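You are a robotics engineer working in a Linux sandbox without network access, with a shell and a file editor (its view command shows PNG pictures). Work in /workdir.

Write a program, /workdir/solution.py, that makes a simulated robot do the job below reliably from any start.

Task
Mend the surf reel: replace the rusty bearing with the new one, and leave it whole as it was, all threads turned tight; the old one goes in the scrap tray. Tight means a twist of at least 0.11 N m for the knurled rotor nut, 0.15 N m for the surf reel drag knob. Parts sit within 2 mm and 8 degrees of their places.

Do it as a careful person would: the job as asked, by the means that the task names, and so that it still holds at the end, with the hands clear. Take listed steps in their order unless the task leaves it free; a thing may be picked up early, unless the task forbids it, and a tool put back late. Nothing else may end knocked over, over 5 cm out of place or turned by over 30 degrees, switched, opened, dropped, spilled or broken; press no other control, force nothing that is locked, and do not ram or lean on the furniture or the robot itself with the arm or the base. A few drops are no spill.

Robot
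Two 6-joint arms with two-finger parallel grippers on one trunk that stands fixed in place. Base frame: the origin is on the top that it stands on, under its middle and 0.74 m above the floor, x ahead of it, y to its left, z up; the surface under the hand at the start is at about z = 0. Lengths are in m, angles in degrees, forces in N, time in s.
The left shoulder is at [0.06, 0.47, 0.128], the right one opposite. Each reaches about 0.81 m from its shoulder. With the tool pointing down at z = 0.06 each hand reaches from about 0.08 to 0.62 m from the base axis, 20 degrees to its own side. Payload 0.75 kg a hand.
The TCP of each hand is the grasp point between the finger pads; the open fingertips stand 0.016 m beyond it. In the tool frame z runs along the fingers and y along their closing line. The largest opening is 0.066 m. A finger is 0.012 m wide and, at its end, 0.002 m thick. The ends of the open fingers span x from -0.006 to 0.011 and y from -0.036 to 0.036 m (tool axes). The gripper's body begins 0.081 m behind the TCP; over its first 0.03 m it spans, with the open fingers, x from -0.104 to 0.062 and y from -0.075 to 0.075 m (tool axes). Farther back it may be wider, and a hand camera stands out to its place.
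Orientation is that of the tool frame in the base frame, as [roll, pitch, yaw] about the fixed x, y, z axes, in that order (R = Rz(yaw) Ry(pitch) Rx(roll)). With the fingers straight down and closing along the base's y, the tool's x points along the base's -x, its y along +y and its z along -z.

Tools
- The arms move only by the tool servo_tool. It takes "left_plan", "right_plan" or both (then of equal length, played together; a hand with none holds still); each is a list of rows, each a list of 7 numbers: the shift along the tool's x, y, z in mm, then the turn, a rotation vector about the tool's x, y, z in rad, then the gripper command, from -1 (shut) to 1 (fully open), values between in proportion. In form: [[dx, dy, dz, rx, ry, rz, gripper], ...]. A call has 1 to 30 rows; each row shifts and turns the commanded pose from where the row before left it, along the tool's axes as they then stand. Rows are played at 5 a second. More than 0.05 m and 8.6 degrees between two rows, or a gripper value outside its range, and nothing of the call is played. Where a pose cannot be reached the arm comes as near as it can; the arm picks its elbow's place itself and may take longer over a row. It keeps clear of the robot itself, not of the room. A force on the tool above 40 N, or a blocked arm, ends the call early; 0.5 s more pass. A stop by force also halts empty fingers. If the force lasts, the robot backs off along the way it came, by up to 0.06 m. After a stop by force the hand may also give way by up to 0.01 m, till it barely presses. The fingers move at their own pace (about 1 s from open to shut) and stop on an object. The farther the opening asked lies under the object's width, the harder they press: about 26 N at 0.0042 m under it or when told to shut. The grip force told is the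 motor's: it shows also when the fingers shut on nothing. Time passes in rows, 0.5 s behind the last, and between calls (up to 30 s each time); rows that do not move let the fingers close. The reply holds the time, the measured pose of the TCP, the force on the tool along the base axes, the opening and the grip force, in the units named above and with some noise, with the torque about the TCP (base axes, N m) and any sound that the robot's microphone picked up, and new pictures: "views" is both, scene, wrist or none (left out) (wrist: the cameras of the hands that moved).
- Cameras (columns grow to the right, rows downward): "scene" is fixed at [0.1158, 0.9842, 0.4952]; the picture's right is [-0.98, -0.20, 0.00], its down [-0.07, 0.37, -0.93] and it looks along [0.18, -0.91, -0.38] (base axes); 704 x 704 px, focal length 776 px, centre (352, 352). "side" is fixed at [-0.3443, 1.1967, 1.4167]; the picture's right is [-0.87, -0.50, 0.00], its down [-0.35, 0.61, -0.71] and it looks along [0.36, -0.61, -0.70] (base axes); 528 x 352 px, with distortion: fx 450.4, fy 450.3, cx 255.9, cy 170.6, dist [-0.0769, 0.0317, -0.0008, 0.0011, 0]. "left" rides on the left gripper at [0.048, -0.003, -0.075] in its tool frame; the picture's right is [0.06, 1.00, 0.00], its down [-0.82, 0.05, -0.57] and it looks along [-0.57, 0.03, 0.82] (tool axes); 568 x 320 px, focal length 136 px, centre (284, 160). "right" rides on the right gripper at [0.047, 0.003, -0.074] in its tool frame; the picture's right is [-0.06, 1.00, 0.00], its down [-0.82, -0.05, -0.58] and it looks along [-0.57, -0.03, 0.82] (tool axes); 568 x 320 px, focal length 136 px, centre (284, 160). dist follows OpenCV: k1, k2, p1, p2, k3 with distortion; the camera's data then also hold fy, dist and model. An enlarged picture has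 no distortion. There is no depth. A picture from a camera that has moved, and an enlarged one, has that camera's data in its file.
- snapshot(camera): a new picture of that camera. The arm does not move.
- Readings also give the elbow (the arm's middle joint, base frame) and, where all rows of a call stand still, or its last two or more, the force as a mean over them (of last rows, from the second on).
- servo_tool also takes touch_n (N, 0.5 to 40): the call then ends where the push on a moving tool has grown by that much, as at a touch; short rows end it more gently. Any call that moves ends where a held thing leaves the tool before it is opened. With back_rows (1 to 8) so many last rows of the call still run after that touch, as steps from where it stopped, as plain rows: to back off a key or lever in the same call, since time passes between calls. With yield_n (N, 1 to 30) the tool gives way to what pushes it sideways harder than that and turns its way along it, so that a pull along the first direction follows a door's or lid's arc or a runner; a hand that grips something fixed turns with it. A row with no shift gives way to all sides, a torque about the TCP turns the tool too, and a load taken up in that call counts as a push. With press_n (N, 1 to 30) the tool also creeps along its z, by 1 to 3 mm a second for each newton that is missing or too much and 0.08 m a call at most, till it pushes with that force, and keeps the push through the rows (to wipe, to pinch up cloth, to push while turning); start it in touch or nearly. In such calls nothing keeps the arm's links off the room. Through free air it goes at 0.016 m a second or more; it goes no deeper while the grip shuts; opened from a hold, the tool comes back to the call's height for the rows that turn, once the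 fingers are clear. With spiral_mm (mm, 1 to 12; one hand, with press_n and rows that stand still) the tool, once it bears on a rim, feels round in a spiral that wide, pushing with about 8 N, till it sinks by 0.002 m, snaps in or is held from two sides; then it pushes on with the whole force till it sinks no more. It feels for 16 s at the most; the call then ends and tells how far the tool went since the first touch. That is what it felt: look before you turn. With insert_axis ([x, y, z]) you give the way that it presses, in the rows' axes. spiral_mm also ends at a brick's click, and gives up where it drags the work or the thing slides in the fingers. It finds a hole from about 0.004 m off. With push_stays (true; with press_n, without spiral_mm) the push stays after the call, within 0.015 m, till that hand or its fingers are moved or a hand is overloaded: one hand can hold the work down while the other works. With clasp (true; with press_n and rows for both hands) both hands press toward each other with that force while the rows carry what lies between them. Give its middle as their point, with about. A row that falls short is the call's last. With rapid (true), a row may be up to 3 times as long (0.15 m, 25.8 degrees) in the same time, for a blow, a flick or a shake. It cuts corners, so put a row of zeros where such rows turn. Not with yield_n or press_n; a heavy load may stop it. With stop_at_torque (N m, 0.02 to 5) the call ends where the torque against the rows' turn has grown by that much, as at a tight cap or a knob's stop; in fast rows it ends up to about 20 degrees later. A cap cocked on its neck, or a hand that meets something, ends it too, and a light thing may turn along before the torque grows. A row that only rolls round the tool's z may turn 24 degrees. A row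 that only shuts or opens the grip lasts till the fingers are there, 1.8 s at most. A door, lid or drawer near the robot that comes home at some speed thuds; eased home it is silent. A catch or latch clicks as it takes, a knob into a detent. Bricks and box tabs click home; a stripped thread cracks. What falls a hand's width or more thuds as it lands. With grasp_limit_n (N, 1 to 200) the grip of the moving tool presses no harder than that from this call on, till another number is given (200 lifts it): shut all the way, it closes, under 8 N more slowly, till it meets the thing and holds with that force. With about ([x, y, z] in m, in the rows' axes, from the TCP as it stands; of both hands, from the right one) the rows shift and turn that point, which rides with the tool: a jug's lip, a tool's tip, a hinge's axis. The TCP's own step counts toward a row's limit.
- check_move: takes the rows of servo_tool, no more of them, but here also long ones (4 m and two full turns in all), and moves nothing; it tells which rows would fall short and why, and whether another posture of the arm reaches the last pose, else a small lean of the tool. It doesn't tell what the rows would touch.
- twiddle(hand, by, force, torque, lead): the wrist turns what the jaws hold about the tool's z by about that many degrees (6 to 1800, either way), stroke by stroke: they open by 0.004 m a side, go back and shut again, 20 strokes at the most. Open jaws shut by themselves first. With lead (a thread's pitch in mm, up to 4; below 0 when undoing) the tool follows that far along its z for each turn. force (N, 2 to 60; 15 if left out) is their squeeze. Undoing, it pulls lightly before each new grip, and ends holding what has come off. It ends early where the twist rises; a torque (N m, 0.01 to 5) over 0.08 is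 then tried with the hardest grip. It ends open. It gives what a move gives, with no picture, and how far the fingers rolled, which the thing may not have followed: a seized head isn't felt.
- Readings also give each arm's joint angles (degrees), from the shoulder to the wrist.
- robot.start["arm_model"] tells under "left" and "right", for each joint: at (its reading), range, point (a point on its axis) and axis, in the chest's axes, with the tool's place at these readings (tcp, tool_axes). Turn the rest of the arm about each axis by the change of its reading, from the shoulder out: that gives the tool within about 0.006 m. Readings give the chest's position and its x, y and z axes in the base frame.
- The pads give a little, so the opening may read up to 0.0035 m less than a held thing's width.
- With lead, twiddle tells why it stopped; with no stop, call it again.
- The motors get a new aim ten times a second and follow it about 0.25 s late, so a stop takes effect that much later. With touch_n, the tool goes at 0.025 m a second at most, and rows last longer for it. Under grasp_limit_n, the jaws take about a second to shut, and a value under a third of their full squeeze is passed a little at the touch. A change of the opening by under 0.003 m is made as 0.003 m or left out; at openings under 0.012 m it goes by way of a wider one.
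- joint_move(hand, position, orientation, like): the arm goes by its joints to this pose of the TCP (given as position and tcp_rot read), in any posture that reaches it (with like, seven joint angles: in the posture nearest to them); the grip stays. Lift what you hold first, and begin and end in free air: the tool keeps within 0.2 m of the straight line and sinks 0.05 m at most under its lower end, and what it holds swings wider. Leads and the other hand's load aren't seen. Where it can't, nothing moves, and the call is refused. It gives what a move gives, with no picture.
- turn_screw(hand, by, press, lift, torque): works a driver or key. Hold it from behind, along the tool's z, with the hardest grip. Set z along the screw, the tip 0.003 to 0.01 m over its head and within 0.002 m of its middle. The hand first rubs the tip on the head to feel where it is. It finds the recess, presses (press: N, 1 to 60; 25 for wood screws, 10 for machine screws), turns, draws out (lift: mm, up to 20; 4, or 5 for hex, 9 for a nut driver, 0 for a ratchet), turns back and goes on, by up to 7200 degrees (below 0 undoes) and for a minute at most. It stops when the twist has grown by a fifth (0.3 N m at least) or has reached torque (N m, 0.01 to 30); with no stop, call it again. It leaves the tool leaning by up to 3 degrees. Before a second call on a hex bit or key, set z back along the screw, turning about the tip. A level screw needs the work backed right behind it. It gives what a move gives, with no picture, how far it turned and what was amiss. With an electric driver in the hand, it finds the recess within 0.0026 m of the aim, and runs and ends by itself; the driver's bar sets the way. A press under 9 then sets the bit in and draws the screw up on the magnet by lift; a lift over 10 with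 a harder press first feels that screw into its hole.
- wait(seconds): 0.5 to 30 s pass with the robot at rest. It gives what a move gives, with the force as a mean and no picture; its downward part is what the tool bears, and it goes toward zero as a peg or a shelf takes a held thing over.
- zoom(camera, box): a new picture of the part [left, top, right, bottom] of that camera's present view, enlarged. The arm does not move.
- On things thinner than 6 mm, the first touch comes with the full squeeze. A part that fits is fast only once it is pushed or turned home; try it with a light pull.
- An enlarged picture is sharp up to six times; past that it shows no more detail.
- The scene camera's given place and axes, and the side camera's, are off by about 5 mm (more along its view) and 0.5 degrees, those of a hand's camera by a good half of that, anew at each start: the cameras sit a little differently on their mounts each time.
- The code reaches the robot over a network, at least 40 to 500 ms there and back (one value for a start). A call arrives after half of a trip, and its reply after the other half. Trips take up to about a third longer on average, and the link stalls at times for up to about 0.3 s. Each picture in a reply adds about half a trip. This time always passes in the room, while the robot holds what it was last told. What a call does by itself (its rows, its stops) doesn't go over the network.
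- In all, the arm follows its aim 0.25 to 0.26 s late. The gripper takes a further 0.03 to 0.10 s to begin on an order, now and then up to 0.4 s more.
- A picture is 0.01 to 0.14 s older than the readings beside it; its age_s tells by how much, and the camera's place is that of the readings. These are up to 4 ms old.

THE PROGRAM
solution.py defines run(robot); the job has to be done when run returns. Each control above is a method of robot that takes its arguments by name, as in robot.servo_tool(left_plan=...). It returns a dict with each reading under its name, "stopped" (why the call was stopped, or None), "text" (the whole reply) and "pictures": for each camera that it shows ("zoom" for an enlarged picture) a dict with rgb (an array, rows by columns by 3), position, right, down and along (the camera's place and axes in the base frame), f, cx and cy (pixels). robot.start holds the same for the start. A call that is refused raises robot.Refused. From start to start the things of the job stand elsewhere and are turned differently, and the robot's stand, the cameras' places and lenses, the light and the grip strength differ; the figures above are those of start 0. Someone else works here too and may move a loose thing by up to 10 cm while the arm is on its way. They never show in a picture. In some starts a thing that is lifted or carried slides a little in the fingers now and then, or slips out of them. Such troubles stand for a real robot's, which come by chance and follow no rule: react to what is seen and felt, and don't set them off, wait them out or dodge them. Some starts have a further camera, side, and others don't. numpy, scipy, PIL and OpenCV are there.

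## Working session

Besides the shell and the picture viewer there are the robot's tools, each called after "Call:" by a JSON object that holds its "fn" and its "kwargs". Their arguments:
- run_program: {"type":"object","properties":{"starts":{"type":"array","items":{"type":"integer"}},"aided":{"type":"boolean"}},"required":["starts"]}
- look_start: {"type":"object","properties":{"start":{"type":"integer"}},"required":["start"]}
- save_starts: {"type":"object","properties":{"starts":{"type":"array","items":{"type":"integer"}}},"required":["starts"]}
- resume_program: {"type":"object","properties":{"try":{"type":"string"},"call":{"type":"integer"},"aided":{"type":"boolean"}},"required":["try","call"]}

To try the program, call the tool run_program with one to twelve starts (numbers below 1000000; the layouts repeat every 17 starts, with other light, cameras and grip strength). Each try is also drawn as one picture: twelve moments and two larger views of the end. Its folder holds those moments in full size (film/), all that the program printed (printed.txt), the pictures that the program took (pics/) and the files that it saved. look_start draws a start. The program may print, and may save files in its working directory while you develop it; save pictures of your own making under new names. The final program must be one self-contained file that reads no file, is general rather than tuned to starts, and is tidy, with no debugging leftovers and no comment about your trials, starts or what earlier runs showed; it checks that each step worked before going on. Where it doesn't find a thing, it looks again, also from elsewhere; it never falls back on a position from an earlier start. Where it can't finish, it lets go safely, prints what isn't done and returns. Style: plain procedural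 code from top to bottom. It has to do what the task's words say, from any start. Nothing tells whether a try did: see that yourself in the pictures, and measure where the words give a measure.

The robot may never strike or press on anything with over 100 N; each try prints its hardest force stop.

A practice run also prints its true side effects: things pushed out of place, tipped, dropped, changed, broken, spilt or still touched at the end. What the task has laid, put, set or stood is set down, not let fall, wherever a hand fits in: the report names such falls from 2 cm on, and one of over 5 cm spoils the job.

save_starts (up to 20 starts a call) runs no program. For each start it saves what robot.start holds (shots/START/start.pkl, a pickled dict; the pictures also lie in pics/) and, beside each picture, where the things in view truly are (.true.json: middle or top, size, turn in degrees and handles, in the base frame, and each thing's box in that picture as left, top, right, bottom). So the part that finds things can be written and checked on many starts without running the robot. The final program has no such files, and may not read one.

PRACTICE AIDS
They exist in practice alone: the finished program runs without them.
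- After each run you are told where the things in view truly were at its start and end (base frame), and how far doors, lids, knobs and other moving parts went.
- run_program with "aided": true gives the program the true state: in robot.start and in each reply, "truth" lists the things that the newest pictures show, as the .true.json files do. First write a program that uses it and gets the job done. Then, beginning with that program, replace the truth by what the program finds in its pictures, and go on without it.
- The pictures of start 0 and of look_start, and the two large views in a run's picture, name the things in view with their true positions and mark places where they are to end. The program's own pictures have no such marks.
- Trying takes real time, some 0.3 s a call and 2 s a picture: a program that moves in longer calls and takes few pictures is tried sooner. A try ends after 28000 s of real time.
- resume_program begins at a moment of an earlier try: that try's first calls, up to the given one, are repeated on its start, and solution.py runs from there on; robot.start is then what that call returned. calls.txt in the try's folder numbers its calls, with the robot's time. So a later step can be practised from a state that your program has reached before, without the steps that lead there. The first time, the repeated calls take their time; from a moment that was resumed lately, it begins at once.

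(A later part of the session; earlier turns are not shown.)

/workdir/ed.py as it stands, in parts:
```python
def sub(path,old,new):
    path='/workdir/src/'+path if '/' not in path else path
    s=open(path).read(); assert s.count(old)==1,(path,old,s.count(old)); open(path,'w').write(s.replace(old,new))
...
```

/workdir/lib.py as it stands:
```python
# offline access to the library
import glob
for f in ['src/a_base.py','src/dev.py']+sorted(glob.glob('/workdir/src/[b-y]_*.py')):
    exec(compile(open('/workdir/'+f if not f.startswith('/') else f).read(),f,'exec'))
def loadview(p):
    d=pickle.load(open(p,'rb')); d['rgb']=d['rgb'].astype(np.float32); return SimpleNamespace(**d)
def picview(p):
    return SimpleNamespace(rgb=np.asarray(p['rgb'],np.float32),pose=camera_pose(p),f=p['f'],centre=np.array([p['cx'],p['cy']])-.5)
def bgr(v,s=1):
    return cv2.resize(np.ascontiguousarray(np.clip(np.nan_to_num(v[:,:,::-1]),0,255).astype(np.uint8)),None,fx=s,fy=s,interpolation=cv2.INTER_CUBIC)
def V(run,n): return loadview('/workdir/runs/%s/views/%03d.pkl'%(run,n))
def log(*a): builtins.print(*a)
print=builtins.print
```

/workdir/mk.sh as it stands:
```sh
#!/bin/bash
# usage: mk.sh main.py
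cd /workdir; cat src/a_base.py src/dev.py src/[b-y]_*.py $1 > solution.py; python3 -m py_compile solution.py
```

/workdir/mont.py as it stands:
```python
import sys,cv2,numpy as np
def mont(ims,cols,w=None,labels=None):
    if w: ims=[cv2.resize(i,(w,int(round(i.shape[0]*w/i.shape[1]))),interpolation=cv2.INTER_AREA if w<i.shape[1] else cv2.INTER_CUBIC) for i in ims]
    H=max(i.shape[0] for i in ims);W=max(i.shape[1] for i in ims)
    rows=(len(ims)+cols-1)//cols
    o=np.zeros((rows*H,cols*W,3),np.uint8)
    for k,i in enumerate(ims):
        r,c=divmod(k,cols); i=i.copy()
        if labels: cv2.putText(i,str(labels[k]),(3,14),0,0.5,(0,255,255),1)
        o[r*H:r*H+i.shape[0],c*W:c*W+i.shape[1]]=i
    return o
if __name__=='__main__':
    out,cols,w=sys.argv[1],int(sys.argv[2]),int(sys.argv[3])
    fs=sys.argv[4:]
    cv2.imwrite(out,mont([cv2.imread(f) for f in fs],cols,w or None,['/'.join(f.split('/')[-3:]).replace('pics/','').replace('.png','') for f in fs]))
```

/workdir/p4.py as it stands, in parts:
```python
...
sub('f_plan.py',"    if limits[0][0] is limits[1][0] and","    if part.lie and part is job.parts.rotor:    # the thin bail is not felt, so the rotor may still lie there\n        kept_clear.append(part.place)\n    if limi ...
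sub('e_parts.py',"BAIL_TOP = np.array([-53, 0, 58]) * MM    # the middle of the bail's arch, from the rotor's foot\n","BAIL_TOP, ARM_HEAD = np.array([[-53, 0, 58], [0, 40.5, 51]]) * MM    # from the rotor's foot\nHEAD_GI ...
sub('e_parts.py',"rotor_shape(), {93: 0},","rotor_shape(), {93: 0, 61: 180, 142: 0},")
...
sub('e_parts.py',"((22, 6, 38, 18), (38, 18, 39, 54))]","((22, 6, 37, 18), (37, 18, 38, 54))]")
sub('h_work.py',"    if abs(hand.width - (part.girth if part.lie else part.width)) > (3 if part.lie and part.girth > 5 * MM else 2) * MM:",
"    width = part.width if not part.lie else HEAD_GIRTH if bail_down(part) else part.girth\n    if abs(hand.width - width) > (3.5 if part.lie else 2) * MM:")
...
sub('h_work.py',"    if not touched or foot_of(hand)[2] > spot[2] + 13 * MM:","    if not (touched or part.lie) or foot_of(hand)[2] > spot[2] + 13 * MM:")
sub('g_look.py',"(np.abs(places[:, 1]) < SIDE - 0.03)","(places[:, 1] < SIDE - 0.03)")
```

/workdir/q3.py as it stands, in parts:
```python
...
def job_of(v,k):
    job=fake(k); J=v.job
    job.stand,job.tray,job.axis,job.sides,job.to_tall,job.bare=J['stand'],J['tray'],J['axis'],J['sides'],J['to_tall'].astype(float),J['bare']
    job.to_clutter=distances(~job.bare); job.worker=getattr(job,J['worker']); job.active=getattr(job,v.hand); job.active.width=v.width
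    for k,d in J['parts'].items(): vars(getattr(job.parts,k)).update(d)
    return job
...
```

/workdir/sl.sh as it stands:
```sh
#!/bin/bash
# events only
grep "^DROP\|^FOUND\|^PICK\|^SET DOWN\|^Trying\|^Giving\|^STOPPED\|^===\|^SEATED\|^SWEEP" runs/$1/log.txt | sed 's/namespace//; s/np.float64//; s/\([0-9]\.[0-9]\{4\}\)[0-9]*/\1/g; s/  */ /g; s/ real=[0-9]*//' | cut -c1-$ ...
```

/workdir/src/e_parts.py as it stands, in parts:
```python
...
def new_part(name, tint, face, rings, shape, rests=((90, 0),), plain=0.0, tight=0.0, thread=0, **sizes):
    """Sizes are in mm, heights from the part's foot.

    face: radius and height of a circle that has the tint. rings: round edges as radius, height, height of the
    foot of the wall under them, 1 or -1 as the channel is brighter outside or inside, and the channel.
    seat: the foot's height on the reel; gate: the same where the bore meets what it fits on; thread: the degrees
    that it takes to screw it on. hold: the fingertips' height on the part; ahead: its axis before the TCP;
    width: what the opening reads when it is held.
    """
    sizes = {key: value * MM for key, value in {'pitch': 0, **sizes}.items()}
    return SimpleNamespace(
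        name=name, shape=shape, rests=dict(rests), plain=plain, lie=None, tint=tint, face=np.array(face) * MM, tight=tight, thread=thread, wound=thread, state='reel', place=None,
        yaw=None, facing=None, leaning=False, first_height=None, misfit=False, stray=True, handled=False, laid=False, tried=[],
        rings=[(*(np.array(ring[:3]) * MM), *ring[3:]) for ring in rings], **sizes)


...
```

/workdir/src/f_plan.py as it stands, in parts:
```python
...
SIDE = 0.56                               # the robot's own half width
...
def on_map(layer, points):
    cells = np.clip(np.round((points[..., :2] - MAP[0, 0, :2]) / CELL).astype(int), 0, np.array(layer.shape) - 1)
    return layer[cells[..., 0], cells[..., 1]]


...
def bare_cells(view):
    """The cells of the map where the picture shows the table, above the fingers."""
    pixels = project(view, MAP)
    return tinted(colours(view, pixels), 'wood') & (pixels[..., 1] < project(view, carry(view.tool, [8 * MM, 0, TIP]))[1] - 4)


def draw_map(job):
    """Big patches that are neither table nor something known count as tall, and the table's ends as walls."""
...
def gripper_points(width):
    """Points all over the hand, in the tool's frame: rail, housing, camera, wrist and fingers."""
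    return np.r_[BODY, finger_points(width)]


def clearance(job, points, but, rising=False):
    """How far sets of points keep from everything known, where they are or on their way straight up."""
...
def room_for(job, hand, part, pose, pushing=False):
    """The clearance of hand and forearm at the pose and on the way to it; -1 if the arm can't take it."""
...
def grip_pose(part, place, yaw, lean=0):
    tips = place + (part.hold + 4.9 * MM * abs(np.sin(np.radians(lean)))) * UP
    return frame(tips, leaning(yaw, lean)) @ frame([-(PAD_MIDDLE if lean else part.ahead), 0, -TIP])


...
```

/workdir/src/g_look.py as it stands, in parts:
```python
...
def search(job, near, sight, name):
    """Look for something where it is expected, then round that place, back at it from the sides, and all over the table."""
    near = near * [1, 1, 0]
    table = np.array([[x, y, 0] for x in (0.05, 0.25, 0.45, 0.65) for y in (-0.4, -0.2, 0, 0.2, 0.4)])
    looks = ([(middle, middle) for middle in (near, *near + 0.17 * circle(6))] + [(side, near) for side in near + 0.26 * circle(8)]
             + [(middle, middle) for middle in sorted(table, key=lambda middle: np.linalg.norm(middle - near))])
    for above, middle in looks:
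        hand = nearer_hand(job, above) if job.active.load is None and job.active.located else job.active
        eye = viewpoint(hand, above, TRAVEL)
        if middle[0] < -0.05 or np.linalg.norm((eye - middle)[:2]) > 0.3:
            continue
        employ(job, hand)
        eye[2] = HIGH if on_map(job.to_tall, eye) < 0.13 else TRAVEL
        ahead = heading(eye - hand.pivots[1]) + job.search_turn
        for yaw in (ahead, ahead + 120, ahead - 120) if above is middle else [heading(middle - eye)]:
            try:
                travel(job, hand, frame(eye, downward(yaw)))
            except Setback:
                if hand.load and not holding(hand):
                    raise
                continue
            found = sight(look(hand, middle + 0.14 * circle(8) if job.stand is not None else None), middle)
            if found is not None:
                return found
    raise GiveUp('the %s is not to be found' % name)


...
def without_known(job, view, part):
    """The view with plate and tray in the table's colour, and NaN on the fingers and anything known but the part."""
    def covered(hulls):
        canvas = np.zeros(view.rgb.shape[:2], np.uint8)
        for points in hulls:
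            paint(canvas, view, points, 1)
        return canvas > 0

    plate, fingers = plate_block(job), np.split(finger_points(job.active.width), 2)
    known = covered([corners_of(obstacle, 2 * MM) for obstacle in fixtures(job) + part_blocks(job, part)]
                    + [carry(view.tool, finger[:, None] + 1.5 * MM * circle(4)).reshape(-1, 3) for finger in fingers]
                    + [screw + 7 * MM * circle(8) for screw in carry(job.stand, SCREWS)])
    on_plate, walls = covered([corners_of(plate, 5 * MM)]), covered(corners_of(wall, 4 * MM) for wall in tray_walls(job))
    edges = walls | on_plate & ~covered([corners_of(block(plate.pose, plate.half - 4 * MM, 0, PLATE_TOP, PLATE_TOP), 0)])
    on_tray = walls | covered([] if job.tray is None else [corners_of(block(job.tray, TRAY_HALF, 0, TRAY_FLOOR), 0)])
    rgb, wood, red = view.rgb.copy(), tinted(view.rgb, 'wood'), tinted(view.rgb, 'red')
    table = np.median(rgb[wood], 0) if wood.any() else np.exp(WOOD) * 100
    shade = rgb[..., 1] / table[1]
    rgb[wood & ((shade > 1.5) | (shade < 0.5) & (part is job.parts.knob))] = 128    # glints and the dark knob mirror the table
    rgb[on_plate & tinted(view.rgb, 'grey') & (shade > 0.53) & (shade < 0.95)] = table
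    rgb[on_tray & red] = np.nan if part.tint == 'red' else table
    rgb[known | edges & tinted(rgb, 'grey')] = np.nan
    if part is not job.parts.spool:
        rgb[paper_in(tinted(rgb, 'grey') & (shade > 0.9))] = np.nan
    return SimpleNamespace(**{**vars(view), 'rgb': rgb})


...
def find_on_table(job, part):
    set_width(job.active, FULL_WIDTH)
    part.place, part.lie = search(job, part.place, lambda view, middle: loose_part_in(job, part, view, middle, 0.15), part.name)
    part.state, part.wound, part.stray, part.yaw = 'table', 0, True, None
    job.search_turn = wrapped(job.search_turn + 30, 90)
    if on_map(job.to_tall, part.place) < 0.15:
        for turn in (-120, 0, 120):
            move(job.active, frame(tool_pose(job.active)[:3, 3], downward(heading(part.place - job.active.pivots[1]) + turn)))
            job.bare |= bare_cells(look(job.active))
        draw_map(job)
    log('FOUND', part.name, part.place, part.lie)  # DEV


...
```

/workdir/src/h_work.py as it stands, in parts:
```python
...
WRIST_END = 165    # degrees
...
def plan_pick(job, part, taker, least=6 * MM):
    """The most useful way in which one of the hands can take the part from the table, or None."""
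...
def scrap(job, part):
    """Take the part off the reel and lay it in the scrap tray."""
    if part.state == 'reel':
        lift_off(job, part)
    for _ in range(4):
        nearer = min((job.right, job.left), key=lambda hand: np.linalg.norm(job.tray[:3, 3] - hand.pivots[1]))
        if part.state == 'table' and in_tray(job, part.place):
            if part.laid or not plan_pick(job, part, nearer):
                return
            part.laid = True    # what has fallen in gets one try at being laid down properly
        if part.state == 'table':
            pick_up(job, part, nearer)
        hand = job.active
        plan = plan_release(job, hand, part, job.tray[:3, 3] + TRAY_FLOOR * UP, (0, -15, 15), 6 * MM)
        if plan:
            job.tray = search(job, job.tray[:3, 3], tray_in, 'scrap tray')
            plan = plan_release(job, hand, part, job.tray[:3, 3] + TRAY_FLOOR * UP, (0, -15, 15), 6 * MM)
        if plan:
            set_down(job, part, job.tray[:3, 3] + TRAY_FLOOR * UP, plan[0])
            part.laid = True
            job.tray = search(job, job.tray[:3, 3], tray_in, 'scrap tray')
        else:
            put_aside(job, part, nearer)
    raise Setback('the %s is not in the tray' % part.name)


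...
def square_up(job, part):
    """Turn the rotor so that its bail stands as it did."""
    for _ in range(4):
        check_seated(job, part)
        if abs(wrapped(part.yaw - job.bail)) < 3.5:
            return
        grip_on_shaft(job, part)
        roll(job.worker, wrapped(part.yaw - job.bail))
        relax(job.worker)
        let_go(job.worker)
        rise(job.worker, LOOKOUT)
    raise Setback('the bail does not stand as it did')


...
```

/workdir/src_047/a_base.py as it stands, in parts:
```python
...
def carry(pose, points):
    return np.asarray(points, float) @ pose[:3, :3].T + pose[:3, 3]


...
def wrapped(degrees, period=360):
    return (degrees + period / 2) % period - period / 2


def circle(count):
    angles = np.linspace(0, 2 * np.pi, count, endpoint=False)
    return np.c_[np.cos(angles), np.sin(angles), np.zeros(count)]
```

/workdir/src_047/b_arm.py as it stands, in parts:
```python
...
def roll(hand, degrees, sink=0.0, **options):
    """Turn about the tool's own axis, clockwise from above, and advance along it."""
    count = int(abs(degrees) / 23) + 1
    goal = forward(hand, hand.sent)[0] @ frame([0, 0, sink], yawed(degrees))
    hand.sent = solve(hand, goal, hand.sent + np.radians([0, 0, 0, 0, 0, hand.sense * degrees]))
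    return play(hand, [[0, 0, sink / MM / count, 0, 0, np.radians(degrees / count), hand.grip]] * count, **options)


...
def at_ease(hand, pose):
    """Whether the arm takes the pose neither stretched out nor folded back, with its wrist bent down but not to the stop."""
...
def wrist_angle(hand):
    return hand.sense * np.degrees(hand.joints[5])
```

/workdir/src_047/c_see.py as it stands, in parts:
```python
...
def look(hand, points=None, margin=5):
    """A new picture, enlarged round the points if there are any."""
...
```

```bash
cd /workdir; for s in 201; do echo "#### $s"; ./sl.sh 051_start$s 135 | grep -v "^===\|^SEATED"; done
```

```text
#### 201
SET DOWN drag knob right [ 0.28 -0.22 0. ]
SET DOWN spool right [ 0.38 -0.18 0. ]
DROP spool [ 378. -177. 136.] ([0.464, -0.132, 0.024], 0)
Trying again: the spool slipped out
FOUND spool [ 0.4477 -0.1278 -0.0014] None
SET DOWN shim washer right [ 0.35 -0.23 0. ]
DROP shim washer [ 346. -228. 38.] ([0.362, -0.226, 0.002], 0)
Trying again: the shim washer slipped out
FOUND shim washer [ 0.3504 -0.231 -0.0006] None
SET DOWN rotor nut right [ 0.23 -0.31 0. ]
SET DOWN rotor right [ 0.37 -0.4 0. ]
SET DOWN rusty bearing right [0.14 0.1 0. ]
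PICK rusty bearing left [0.14 0.0997 0.0034] -90 [0. 0.] 0.0105 None
SET DOWN rusty bearing left [0.1825 0.2154 0.004 ]
PICK new bearing right [ 0.128 -0.2065 -0.0011] -240 [0. 0.] 0.0378 None
Trying again: the new bearing is not where it was
FOUND new bearing [ 0.1014 -0.2083 -0.0007] None
PICK new bearing right [ 0.1014 -0.2083 -0.0007] 45 [0. 0.] 0.0227 None
PICK rotor right [ 0.369 -0.3982 -0.0062] -252 [0. 0.] 0.0149 None
STOPPED t 883.9 p [ 373.2 -392.8 54.4] tilt [1.3 0.1] yaw -252.2 F [-1.2, 0.0, 0.6] T [0.03, -0.05, -0.02] w 0.0528 0.1 stopped in row 
Trying again: stopped in row 12 (right hand): the force on the tool passed its limit at 48 N (the readings are from after the stop); th
FOUND rotor [ 0.3733 -0.3986 -0.0012] None
PICK rotor right [ 0.3733 -0.3986 -0.0012] 75 [0. 0.] 0.0959 None
PICK rotor right [ 0.3708 -0.3989 -0.0062] -61 [0. 0.] 0.0962 None
PICK rotor nut right [ 0.231 -0.3094 -0.0055] 90 [0. 0.] 0.0479 None
DROP rotor nut [ 230. -310. 176.] ([0.239, -0.307, 0.005], 0)
Trying again: the rotor nut slipped out
FOUND rotor nut [ 0.2265 -0.3121 -0.0001] None
PICK rotor nut right [ 0.2265 -0.3121 -0.0001] 90 [0. 0.] 0.0483 None
DROP rotor nut [ 206. -184. 245.] ([0.224, -0.28, 0.005], 0)
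Trying again: the rotor nut slipped out
FOUND rotor nut [ 0.2265 -0.2841 0.0009] None
PICK rotor nut right [ 0.2265 -0.2841 0.0009] 90 [0. 0.] 0.0331 None
STOPPED t 1144.2 p [ 207.5 -288.7 245.9] tilt [-5.6 -6.4] yaw -269.2 F [-0.1, 0.4, -2.5] T [0.07, -0.06, 0.0] w 0.0 26.0 stopped in row
Trying again: stopped in row 7 (right hand): the held thing left the tool; the commanded pose is now the measured one
FOUND rotor nut [ 0.1968 -0.2765 -0.001 ] (tilt=90, way=(84.3))
PICK rotor nut right [ 0.1968 -0.2765 -0.001 ] -96 [ -4. -42.] 0.0172 (tilt=90, way=(84.3))
PICK rotor nut right [ 0.1991 -0.2827 -0.0026] -101 [-15. -40.] 0.0140 (tilt=90, way=(78.75))
SET DOWN rotor nut right [ 0.19 -0.28 0. ]
STOPPED t 1196.1 p [ 213.5 -233.6 194.7] tilt [-11.9 -36.1] yaw -100.2 F [0.0, 0.5, -0.6] T [0.02, -0.01, -0.01] w 0.0 25.4 stopped in 
Trying again: stopped in row 7 (right hand): the held thing left the tool; the commanded pose is now the measured one
FOUND rotor nut [ 0.271 -0.1234 0.0004] None
PICK rotor nut right [ 0.271 -0.1234 0.0004] 75 [0. 0.] 0.0279 None
PICK shim washer right [ 0.3504 -0.231 -0.0006] -225 [0. 0.] 0.0224 None
STOPPED t 1573.0 p [ 265.7 -113.6 247.7] tilt [0.1 0.1] yaw -242.5 F [-0.4, -0.1, 0.3] T [-0.04, 0.0, 0.02] w 0.0 25.1 stopped in row 5
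Trying again: stopped in row 5 (right hand): the held thing left the tool; the commanded pose is now the measured one
FOUND shim washer [ 0.3064 -0.1628 -0.0004] None
PICK shim washer right [ 0.3064 -0.1628 -0.0004] 90 [0. 0.] 0.0218 None
PICK spool right [ 0.4477 -0.1278 -0.0014] 90 [0. 0.] 0.1028 None
STOPPED t 1694.0 p [ 456.1 -132.3 121.4] tilt [-0.5 -0.7] yaw 89.5 F [0.1, 0.1, -2.0] T [0.09, -0.04, -0.01] w 0.0 20.4 stopped in row 
Trying again: stopped in row 1 (right hand): the held thing left the tool; the commanded pose is now the measured one
FOUND spool [ 0.471 -0.1325 -0.0028] None
PICK spool right [ 0.471 -0.1325 -0.0028] 90 [0. 0.] 0.1150 None
STOPPED t 1726.3 p [ 471.5 -137.1 113.9] tilt [-0.8 -0.4] yaw 90.0 F [-0.8, 0.1, -1.4] T [0.05, -0.02, 0.01] w 0.0285 0.0 stopped in ro
Trying again: stopped in row 5 (right hand): the held thing left the tool; the commanded pose is now the measured one
FOUND spool [ 0.5136 -0.1407 -0.0014] (tilt=180, way=(-0.0))
PICK spool right [ 0.5136 -0.1407 -0.0014] -230 [ 22. -26.] 0.0330 (tilt=180, way=(-0.0))
SET DOWN spool right [ 0.38 -0.18 0. ]
STOPPED t 1795.6 p [ 482.2 -119.9 246.5] tilt [ 29.9 -18.8] yaw -230.1 F [-2.4, -1.4, -0.4] T [0.0, -0.03, 0.01] w 0.0 24.9 stopped in 
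Trying again: stopped in row 7 (right hand): the held thing left the tool; the commanded pose is now the measured one
FOUND spool [ 0.4888 -0.1058 -0.0029] None
PICK spool right [ 0.4888 -0.1058 -0.0029] 90 [0. 0.] 0.1180 None
PICK drag knob right [ 0.2827 -0.2191 -0.0043] 85 [0. 0.] 0.0947 None
Trying again: the drag knob has slid in the fingers
SET DOWN drag knob right [ 0.21 -0.21 0. ]
PICK drag knob right [ 0.2081 -0.2098 -0.0039] 85 [0. 0.] 0.0366 None
STOPPED t 2001.4 p [ 208.2 -209.6 200.9] tilt [-0.4 -0.5] yaw 86.3 F [0.4, 0.2, -0.8] T [0.07, -0.02, -0.01] w 0.0 25.6 stopped in row 
Trying again: stopped in row 6 (right hand): the held thing left the tool; the commanded pose is now the measured one
FOUND drag knob [ 0.2073 -0.1867 0.0014] (tilt=180, way=(-0.0))
PICK drag knob right [ 0.2073 -0.1867 0.0014] 50 [-22. -26.] 0.0171 (tilt=180, way=(-0.0))
SET DOWN drag knob right [ 0.3 -0.22 0. ]
FOUND drag knob [ 0.2846 -0.2018 0.0005] (tilt=180, way=(0.0))
PICK drag knob right [ 0.2846 -0.2018 0.0005] 70 [-12. -32.] 0.0164 (tilt=180, way=(0.0))
SET DOWN drag knob right [ 0.3 -0.22 0. ]
FOUND drag knob [ 0.306 -0.2233 -0.001 ] None
PICK drag knob right [ 0.306 -0.2233 -0.001 ] 90 [0. 0.] 0.1003 None
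PICK drag knob right [ 0.305 -0.2242 -0.0038] 35 [0. 0.] 0.1207 None
STOPPED t 2197.8 p [181.9 17.1 191.3] tilt [-0.3 -0.2] yaw -263.0 F [1.5, 1.2, 0.4] T [0.01, 0.01, -0.02] w 0.0061 33.5 stopped in row 
Trying again: stopped in row 3 (right hand): the force on the tool passed its limit at 40 N (the readings are from after the stop); the
SET DOWN drag knob right [ 0.21 -0.21 0. ]
PICK drag knob right [ 0.2107 -0.2099 -0.0044] 85 [0. 0.] 0.0391 None
```

```bash
cd /workdir && for s in 200 205; do echo "#### $s"; ./sl.sh 051_start$s 135 | sed -n '/=== scrap/,/=== have/p'; done; echo "#### 206"; ./sl.sh 051_start206 135 | grep "washer" | tail -22;  for s in 208 210 211; do echo "#### $s"; ./sl.sh 051_start$s 135 | grep "DROP\|FOUND"; done
```

```text
#### 200
=== scrap the rusty bearing t=571 view=79
SET DOWN rusty bearing right [0.238 0.1098 0.004 ]
DROP rusty bearing [238. 83. 245.] ([0.213, 0.147, 0.016], 90)
Trying again: the rusty bearing slipped out
FOUND rusty bearing [0.2145 0.1501 0.0036] (tilt=90, way=(33.75))
=== have the drag knob at hand t=638 view=84
#### 205
=== scrap the rusty bearing t=503 view=52
DROP rusty bearing [ 280. -102. 247.] ([0.291, -0.069, 0.005], 0)
Trying again: the rusty bearing slipped out
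FOUND rusty bearing [ 0.2917 -0.0702 -0.0003] None
PICK rusty bearing right [ 0.2917 -0.0702 -0.0003] 90 [0. 0.] 0.0083 None
SET DOWN rusty bearing right [0.2928 0.0109 0.004 ]
DROP rusty bearing [287. 2. 243.] ([0.279, 0.004, 0.009], 0)
Trying again: the rusty bearing slipped out
FOUND rusty bearing [0.281 0.0014 0.0044] None
PICK rusty bearing left [0.281 0.0014 0.0044] -180 [0. 0.] 0.0113 None
DROP rusty bearing [276. 14. 248.] ([0.282, 0.007, 0.009], 0)
Trying again: the rusty bearing slipped out
FOUND rusty bearing [0.2819 0.0094 0.0063] None
=== have the drag knob at hand t=684 view=70
#### 206
=== put on the shim washer t=1020 view=61
PICK shim washer left [ 0.3303 0.2141 -0.0004] -180 [0. 0.] 0.0214 None
DROP shim washer [240. 21. 197.] ([0.652, -0.423, 0.002], 0)
Trying again: the shim washer slipped out
FOUND shim washer [0.2871 0.1739 0.0009] (tilt=90, way=(170.4000))
Trying again: the hands have no room for the shim washer
FOUND shim washer [0.2888 0.1793 0.0017] (tilt=90, way=(180.0))
SWEEP shim washer left [0.2888 0.1793 0.0017] [-0. -0.054 0. ] -83 [-19. 33.] (tilt=90, way=(180.0))
FOUND shim washer [0.2896 0.2788 0.0006] (tilt=90, way=(228.75))
PICK shim washer left [0.2896 0.2788 0.0006] -131 [-17. -5.] 0.0100 (tilt=90, way=(228.75))
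Trying again: the shim washer is not where it was
FOUND shim washer [ 0.652 -0.4242 -0.0004] None
Trying again: the hands have no room for the shim washer
FOUND shim washer [ 0.6523 -0.4301 -0.0006] None
Trying again: the hands have no room for the shim washer
FOUND shim washer [ 0.6531 -0.4297 -0.0002] None
Trying again: the hands have no room for the shim washer
FOUND shim washer [ 0.6524 -0.4294 -0.0002] None
Trying again: the hands have no room for the shim washer
FOUND shim washer [ 0.6524 -0.4287 -0.0003] None
Trying again: the hands have no room for the shim washer
Giving up: it went wrong too often. Not done: put on the shim washer, put on the spool, put on the drag knob.
#### 208
FOUND rotor [ 0.181 -0.3555 -0.0015] (tilt=61, way=(185.55))
FOUND rotor [ 0.3705 -0.3819 -0.0001] None
DROP rotor [ 371. -384. 247.] ([0.491, -0.636, 0.038], 93)
#### 210
DROP drag knob [ 306. -121. 248.] ([0.408, -0.225, 0.01], 147)
FOUND drag knob [ 0.4023 -0.2252 0. ] (tilt=109, way=(-22.5))
DROP spool [ 237. -237. 250.] ([0.422, -0.597, 0.024], 0)
DROP rotor [ 248. -340. 248.] ([0.454, -0.257, 0.038], 93)
FOUND rotor [ 0.4527 -0.2606 -0.0041] (tilt=93, way=(97.5))
DROP rusty bearing [287. 105. 45.] ([0.29, 0.107, 0.009], 0)
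FOUND rusty bearing [0.2924 0.1009 0.008 ] None
#### 211
DROP spool [223. 177. 341.] ([0.261, -0.04, 0.037], 133)
DROP rotor [289. 16. 342.] ([0.484, -0.163, 0.038], 93)
FOUND rotor [ 0.4861 -0.1577 -0.0008] (tilt=93, way=(247.3500))
```

```bash
cd /workdir && grep "^toppled" runs/051_start206/log.txt | awk '$6>0.36' | head; ls runs/051_start206/fits | grep lie | head -30 | tr '\n' ' '; python3 - <<'EOF'
exec(open('/workdir/lib.py').read())
import glob
run='051_start206'
L=open('runs/%s/log.txt'%run).read().split('\n')
print([l for l in L if l.startswith('measure shim')][-4:])
print([l for l in L if l.startswith('tray')])
EOF
python3 mont.py m.png 3 450 runs/051_start206/map.png runs/051_start208/map.png runs/051_start210/map.png
```

```text
toppled shim washer 78 tint 0.96 wood 0.01 known 0.99 clear 0.78 [287.1 173.9   0.9] [ 90. 170.]
toppled shim washer 181 tint 0.46 wood 0.02 known 0.65 clear 0.76 [183.4 168.6   1.4] [90.  8.]
toppled shim washer 197 tint 0.45 wood 0.04 known 0.73 clear 0.55 [295.5 200.2  -0.7] [90. 11.]
toppled shim washer 201 tint 0.87 wood 0.02 known 0.90 clear 0.76 [288.8 179.3   1.7] [ 90. 180.]
toppled shim washer 303 tint 0.46 wood 0.05 known 0.75 clear 0.74 [294.4 190.3   0. ] [90. 15.]
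toppled shim washer 304 tint 0.53 wood 0.03 known 0.65 clear 0.60 [297.6 256.3   0. ] [ 90. 188.]
toppled shim washer 307 tint 0.62 wood 0.01 known 0.86 clear 0.48 [294.6 239.    1.9] [ 90. 116.]
toppled shim washer 308 tint 0.57 wood 0.02 known 0.78 clear 0.54 [294.  246.6   0.6] [ 90. 274.]
toppled shim washer 309 tint 0.81 wood 0.01 known 0.89 clear 0.41 [294.8 269.5   0. ] [ 90. 150.]
toppled shim washer 313 tint 0.45 wood 0.06 known 0.85 clear 0.57 [297.2 218.1   0.9] [ 90. -30.]
066_lie1.jpg 067_lie2.jpg 068_lie3.jpg 069_lie4.jpg 071_lie5.jpg 072_lie6.jpg 073_lie7.jpg 074_lie8.jpg 076_lie9.jpg 077_lie10.jpg 078_lie11.jpg 087_lie12.jpg 088_lie13.jpg 089_lie14.jpg 090_lie15.jpg 092_lie16.jpg 093_lie17.jpg 094_lie18.jpg 095_lie19.jpg 097_lie20.jpg 098_lie21.jpg 099_lie22.jpg 100_lie23.jpg 102_lie24.jpg 103_lie25.jpg 104_lie26.jpg 106_lie27.jpg 108_lie28.jpg 109_lie29.jpg 111_lie30.jpg ['measure shim washer 615 like 0.79 share 0.67 [ 652.4 -429.4   -0.2] 0.0', 'measure shim washer 619 like 0.81 share 0.58 [ 652.2 -429.9   -0.4] 0.0', 'measure shim washer 620 like 0.94 share 0.50 [ 652.6 -429.8   -0.3] 0.0', 'measure shim washer 624 like 0.77 share 0.64 [ 652.4 -428.7   -0.3] 0.0']
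['tray 10 [0.2491 0.2107] [0.0878 0.1203] 87', 'tray 44 [0.2388 0.2152] [0.0862 0.1111] 88', 'tray 46 [0.2384 0.2144] [0.0859 0.1112] 87']
```

View /workdir/m.png

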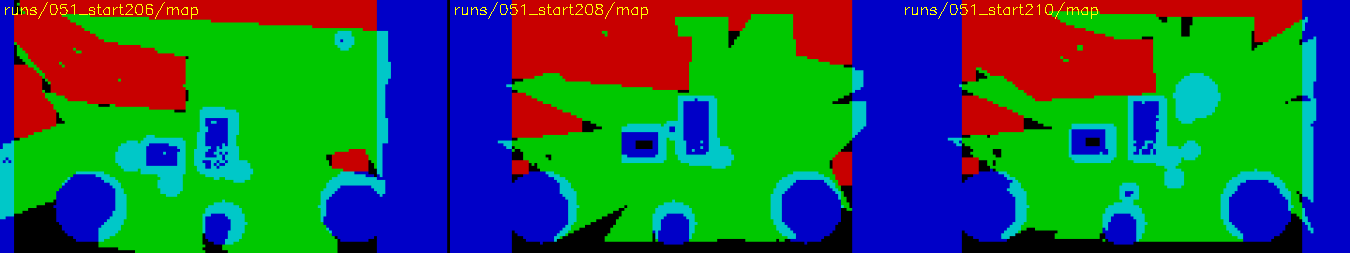

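```bash
cd /workdir && cat > q4.py <<'EOF'
src=open('q3.py').read().split("if __name__")[0]; exec(src)
v=V('051_start206',624); job=job_of(v,206%17); part=job.parts.washer; part.state='table'; part.lie=None; part.place=np.array([.6524,-.4287,0])
print(job.sides, on_map(job.to_tall,part.place))
h=job.right
for lean in (0,15,30,-15,-30,-42):
    out=[]
    for yaw in range(0,360,30):
        p=grip_pose(part,part.place,yaw,lean)
        if at_ease(h,p): out.append('%d:%.0f/%.0f'%(yaw,1e3*clearance(job,carry(p,gripper_points(part.opening)),part),1e3*room_for(job,h,part,p)))
    print(lean,out)
print(plan_pick(job,part,job.worker) is not None)
EOF
python3 q4.py
```

```text
[np.float64(-0.5699999999999998), np.float64(0.7700000000000014)] 0.045013427734375
0 []
15 ['120:25/-5', '150:35/-5', '180:35/-1000', '210:35/-5', '240:2/-5']
30 ['120:25/-5', '150:35/-5', '180:45/-1000', '210:28/-5', '240:0/-5']
-15 ['0:25/-5', '30:25/-5', '60:23/-5', '300:25/-5', '330:25/-5']
-30 ['0:45/-5', '30:31/-5', '60:0/-5', '300:25/-5', '330:35/-5']
-42 ['30:17/-5', '60:0/-5', '300:25/-5', '330:35/-5']
False
```

```bash
cd /workdir && grep -n "STOPPED t 2197.8" runs/051_start201/log.txt | cut -c1-20; n=$(grep -n "STOPPED t 2197.8" runs/051_start201/log.txt | cut -d: -f1); sed -n "$((n-22)),$((n))p" runs/051_start201/log.txt | cut -c1-170; grep -B6 "Trying again: the arm fell short" runs/051_start209/log.txt runs/048_start107/log.txt -h | cut -c1-420
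```

```text
1215:STOPPED t 2197.
settled 1 [ 0.6 -0.5  0. ] [ 0.  -0.3 -0.8]
settled 0 [-0.6 -0.2  0.6] [0.1 0.2 0.2]
shut on drag knob t 2166.7 p [ 305.4 -224.2   22.6] tilt [ 0.1 -0.2] yaw 31.5 F [-0.7, -0.7, 4.5] T [0.05, -0.01, 0.03] w 0.0061 33.5  ['stops so far: 1, the hardest at 4
measure drag knob 120 like 0.50 share 0.44 [181.7  11.1 178.1] 0.0
hold drag knob [ 0.8 -0.4 26.5] expected [ 0.8  0.2 27.2] tilt 0.0
     step [ 0.07  1.04 -0.83] [-0.04 -0.65 -0.7 ] [0.09 0.7  0.29 0.06 0.09 0.06]
     step [-0.01  0.33 -0.17] [-0. -0. -0.] [0.09 0.7  0.29 0.06 0.09 0.06]
settled 2 [0.1 0.3 0.5] [ 0.5  0.  -0. ]
     step [-0.    0.32  0.04] [0. 0. 0.] [0.09 0.7  0.29 0.06 0.09 0.06]
     step [-0.02 -0.21  0.4 ] [ 0.   -0.32 -0.01] [0.09 0.73 0.29 0.06 0.09 0.06]
     step [-0.1  -1.27  1.51] [-0.07  0.    0.  ] [0.1  0.73 0.29 0.06 0.09 0.06]
     step [-0.03  0.13 -0.15] [ 0.   -0.12 -0.14] [0.1  0.74 0.3  0.06 0.09 0.06]
     step [ 0.15 -0.06  0.24] [ 0.25 -0.11 -0.52] [0.04 0.75 0.35 0.06 0.09 0.06]
     step [-0.22  0.1   0.1 ] [-0.04 -0.17  0.  ] [0.04 0.77 0.35 0.06 0.09 0.06]
     step [-0.05 -0.07 -0.5 ] [ 0.   -0.04  0.59] [0.04 0.77 0.18 0.06 0.09 0.06]
     step [-0.03  0.    0.51] [-0.    0.   -0.17] [0.04 0.77 0.19 0.06 0.09 0.06]
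     step [-0.03  0.04  0.1 ] [-0.  0.  0.] [0.04 0.77 0.19 0.06 0.09 0.06]
     step [-0.04  0.03 -0.15] [-0.    0.    0.31] [0.04 0.77 0.13 0.06 0.09 0.06]
settled 10 [ 0.3 -0.1 -1.7] [-0.3  0.   0.2]
above drag knob [0. 0. 0.] [ -0.3056   0.2359 171.5074]
   slide z 195.5 behind -0.3 force 0.8 [ 0.  -0.5] [-0.   0.2]
   slide z 193.2 behind -0.4 force 0.7 [ 0.9 -0.3] [-0.1  0. ]
STOPPED t 2197.8 p [181.9  17.1 191.3] tilt [-0.3 -0.2] yaw -263.0 F [1.5, 1.2, 0.4] T [0.01, 0.01, -0.02] w 0.0061 33.5 stopped in row 3 (right hand): the force on the t
     step [ 0.13 -0.11  0.23] [-0.   -0.11 -0.  ] [0.09 0.65 0.17 0.06 0.09 0.05]
settled 1 [-0.6  0.7  0.2] [ 0.2  0.  -0. ]
     step [-0.03  0.09 -0.15] [0.   0.   0.18] [0.09 0.65 0.13 0.06 0.09 0.05]
settled 1 [ 0.4 -0.   0.4] [-0.1 -0.1  0.2]
shut on rotor t 1535.8 p [238.1  20.4 124.5] tilt [-0.1  0.2] yaw -123.2 F [-0.3, 1.9, 0.7] T [0.1, 0.0, -0.04] w 0.047 27.4  []
STOPPED t 1538.0 p [238.3  24.7 124.5] tilt [-0.3  1.4] yaw -242.5 F [-3.3, 11.1, 6.3] T [0.22, -0.04, 0.12] w 0.047 27.1  ['left hand out of reach, approached as far as the arm can: row 6 (row 6: joint 6 at its end (1 is at the shoulder); short by 0.001 m and 7.0 degrees)']
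Trying again: the arm fell short
--
     step [ 0.22 -0.03  0.07] [-0.  0.  0.] [0.04 0.49 0.25 0.06 0.11 0.14]
settled 1 [-0.2 -0.4  0.2] [-0.3  0.1 -0.2]
     step [-0.02  0.64 -0.08] [ 0.   -0.   -0.09] [0.04 0.49 0.26 0.06 0.11 0.14]
settled 1 [0.4 0.  0.1] [-0.3  0.2  0. ]
shut on rotor t 1099.8 p [237.7  21.7 124.7] tilt [-0.2  0.2] yaw -145.9 F [-1.8, 5.4, 1.9] T [-0.04, -0.07, -0.02] w 0.0469 32.9  []
STOPPED t 1101.4 p [238.5  24.8 124.3] tilt [-0.1  0.9] yaw -242.6 F [-2.2, 8.2, 6.5] T [0.2, -0.03, 0.05] w 0.047 33.0  ['left hand out of reach, approached as far as the arm can: row 5 (row 5: joint 6 at its end (1 is at the shoulder); short by 0.002 m and 8.0 degrees)']
Trying again: the arm fell short
```

```bash
cd /workdir && python3 - <<'EOF'
from ed import *
sub('g_look.py', "for x in (0.05, 0.25, 0.45, 0.65) for y in (-0.4, -0.2, 0, 0.2, 0.4)])", "for x in (0.05, 0.25, 0.45, 0.65) for y in np.arange(job.sides[0] + 0.08, SIDE - 0.05, 0.19)])")
sub('g_look.py', """            found = sight(look(hand, middle + 0.14 * circle(8) if job.stand is not None else None), middle)
""", """            view = look(hand, middle + 0.14 * circle(8) if hand.located else None)
            job.bare |= bare_cells(view) & hand.located
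            found = sight(view, middle)
""")
sub('g_look.py', """            job.bare |= bare_cells(look(job.active))
        draw_map(job)
""", """            job.bare |= bare_cells(look(job.active))
    draw_map(job)
""")
sub('g_look.py', """    rgb[on_tray & red] = np.nan if part.tint == 'red' else table
""", """    patches = cv2.connectedComponents(red.astype(np.uint8))[1]
    rgb[red & np.isin(patches, patches[on_tray])] = np.nan if part.tint == 'red' else table
""")
sub('h_work.py', """            if part.laid or not plan_pick(job, part, nearer):
                return
            part.laid = True    # what has fallen in gets one try at being laid down properly
""", """            if not part.relays or not plan_pick(job, part, nearer):
                return
            part.relays -= 1    # what has fallen in is taken up again and laid down properly, if it can be
""")
sub('h_work.py', "            part.laid = True\n", "            part.relays = 0\n")
sub('e_parts.py', "laid=False", "relays=3")
sub('h_work.py', """        roll(job.worker, wrapped(part.yaw - job.bail))
""", """        roll(job.worker, np.clip(wrapped(part.yaw - job.bail), *np.array([-WRIST_END, WRIST_END]) - wrist_angle(job.worker)))
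""")
EOF
grep -n "located" src/*.py | cut -c1-160; sed -n '/^def adopt/,/^def locate/p' src/d_stand.py | head -40
```

```text
src/b_arm.py:17:        robot=robot, name=name, grip=1.0, offsets=np.zeros(6), way=np.zeros(6), sag=np.zeros(6), located=False,
src/d_stand.py:94:    hand.located = True
src/g_look.py:38:        hand = nearer_hand(job, above) if job.active.load is None and job.active.located else job.active
src/g_look.py:52:            view = look(hand, middle + 0.14 * circle(8) if hand.located else None)
src/g_look.py:53:            job.bare |= bare_cells(view) & hand.located
src/g_look.py:93:    if job.stand is not None and not hand.located:
src/g_look.py:109:    job.stand, job.left.located, job.right.located = None, False, False
def adopt(hand, view, camera, doubt):
    """Correct the hand's joint offsets so that the view's camera has this pose in the base frame, within the doubt."""
    wanted, weight = camera @ inverse(hand.mount), 1 / (doubt * np.array([1, 1, 1, 4, 4, 4]))
    for _ in range(6):
        pose, jacobian, _ = forward(hand, view.joints + hand.offsets)
        rows = np.r_[jacobian * weight[:, None], np.diag(1 / OFFSET_SPREAD)]
        misses = np.r_[gap(pose, wanted) * weight, -hand.offsets / OFFSET_SPREAD]
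        hand.offsets = hand.offsets + np.linalg.lstsq(rows, misses, rcond=None)[0]
    hand.located = True
    log('adopt', hand.name, np.degrees(hand.offsets).round(2), (gap(pose, wanted)[:3] / MM).round(1), np.degrees(gap(pose, wanted)[3:]).round(2))  # DEV


def locate(hand, stand):
```

```bash
cd /workdir && ./mk.sh y2.py
```

```text
(no output)
```

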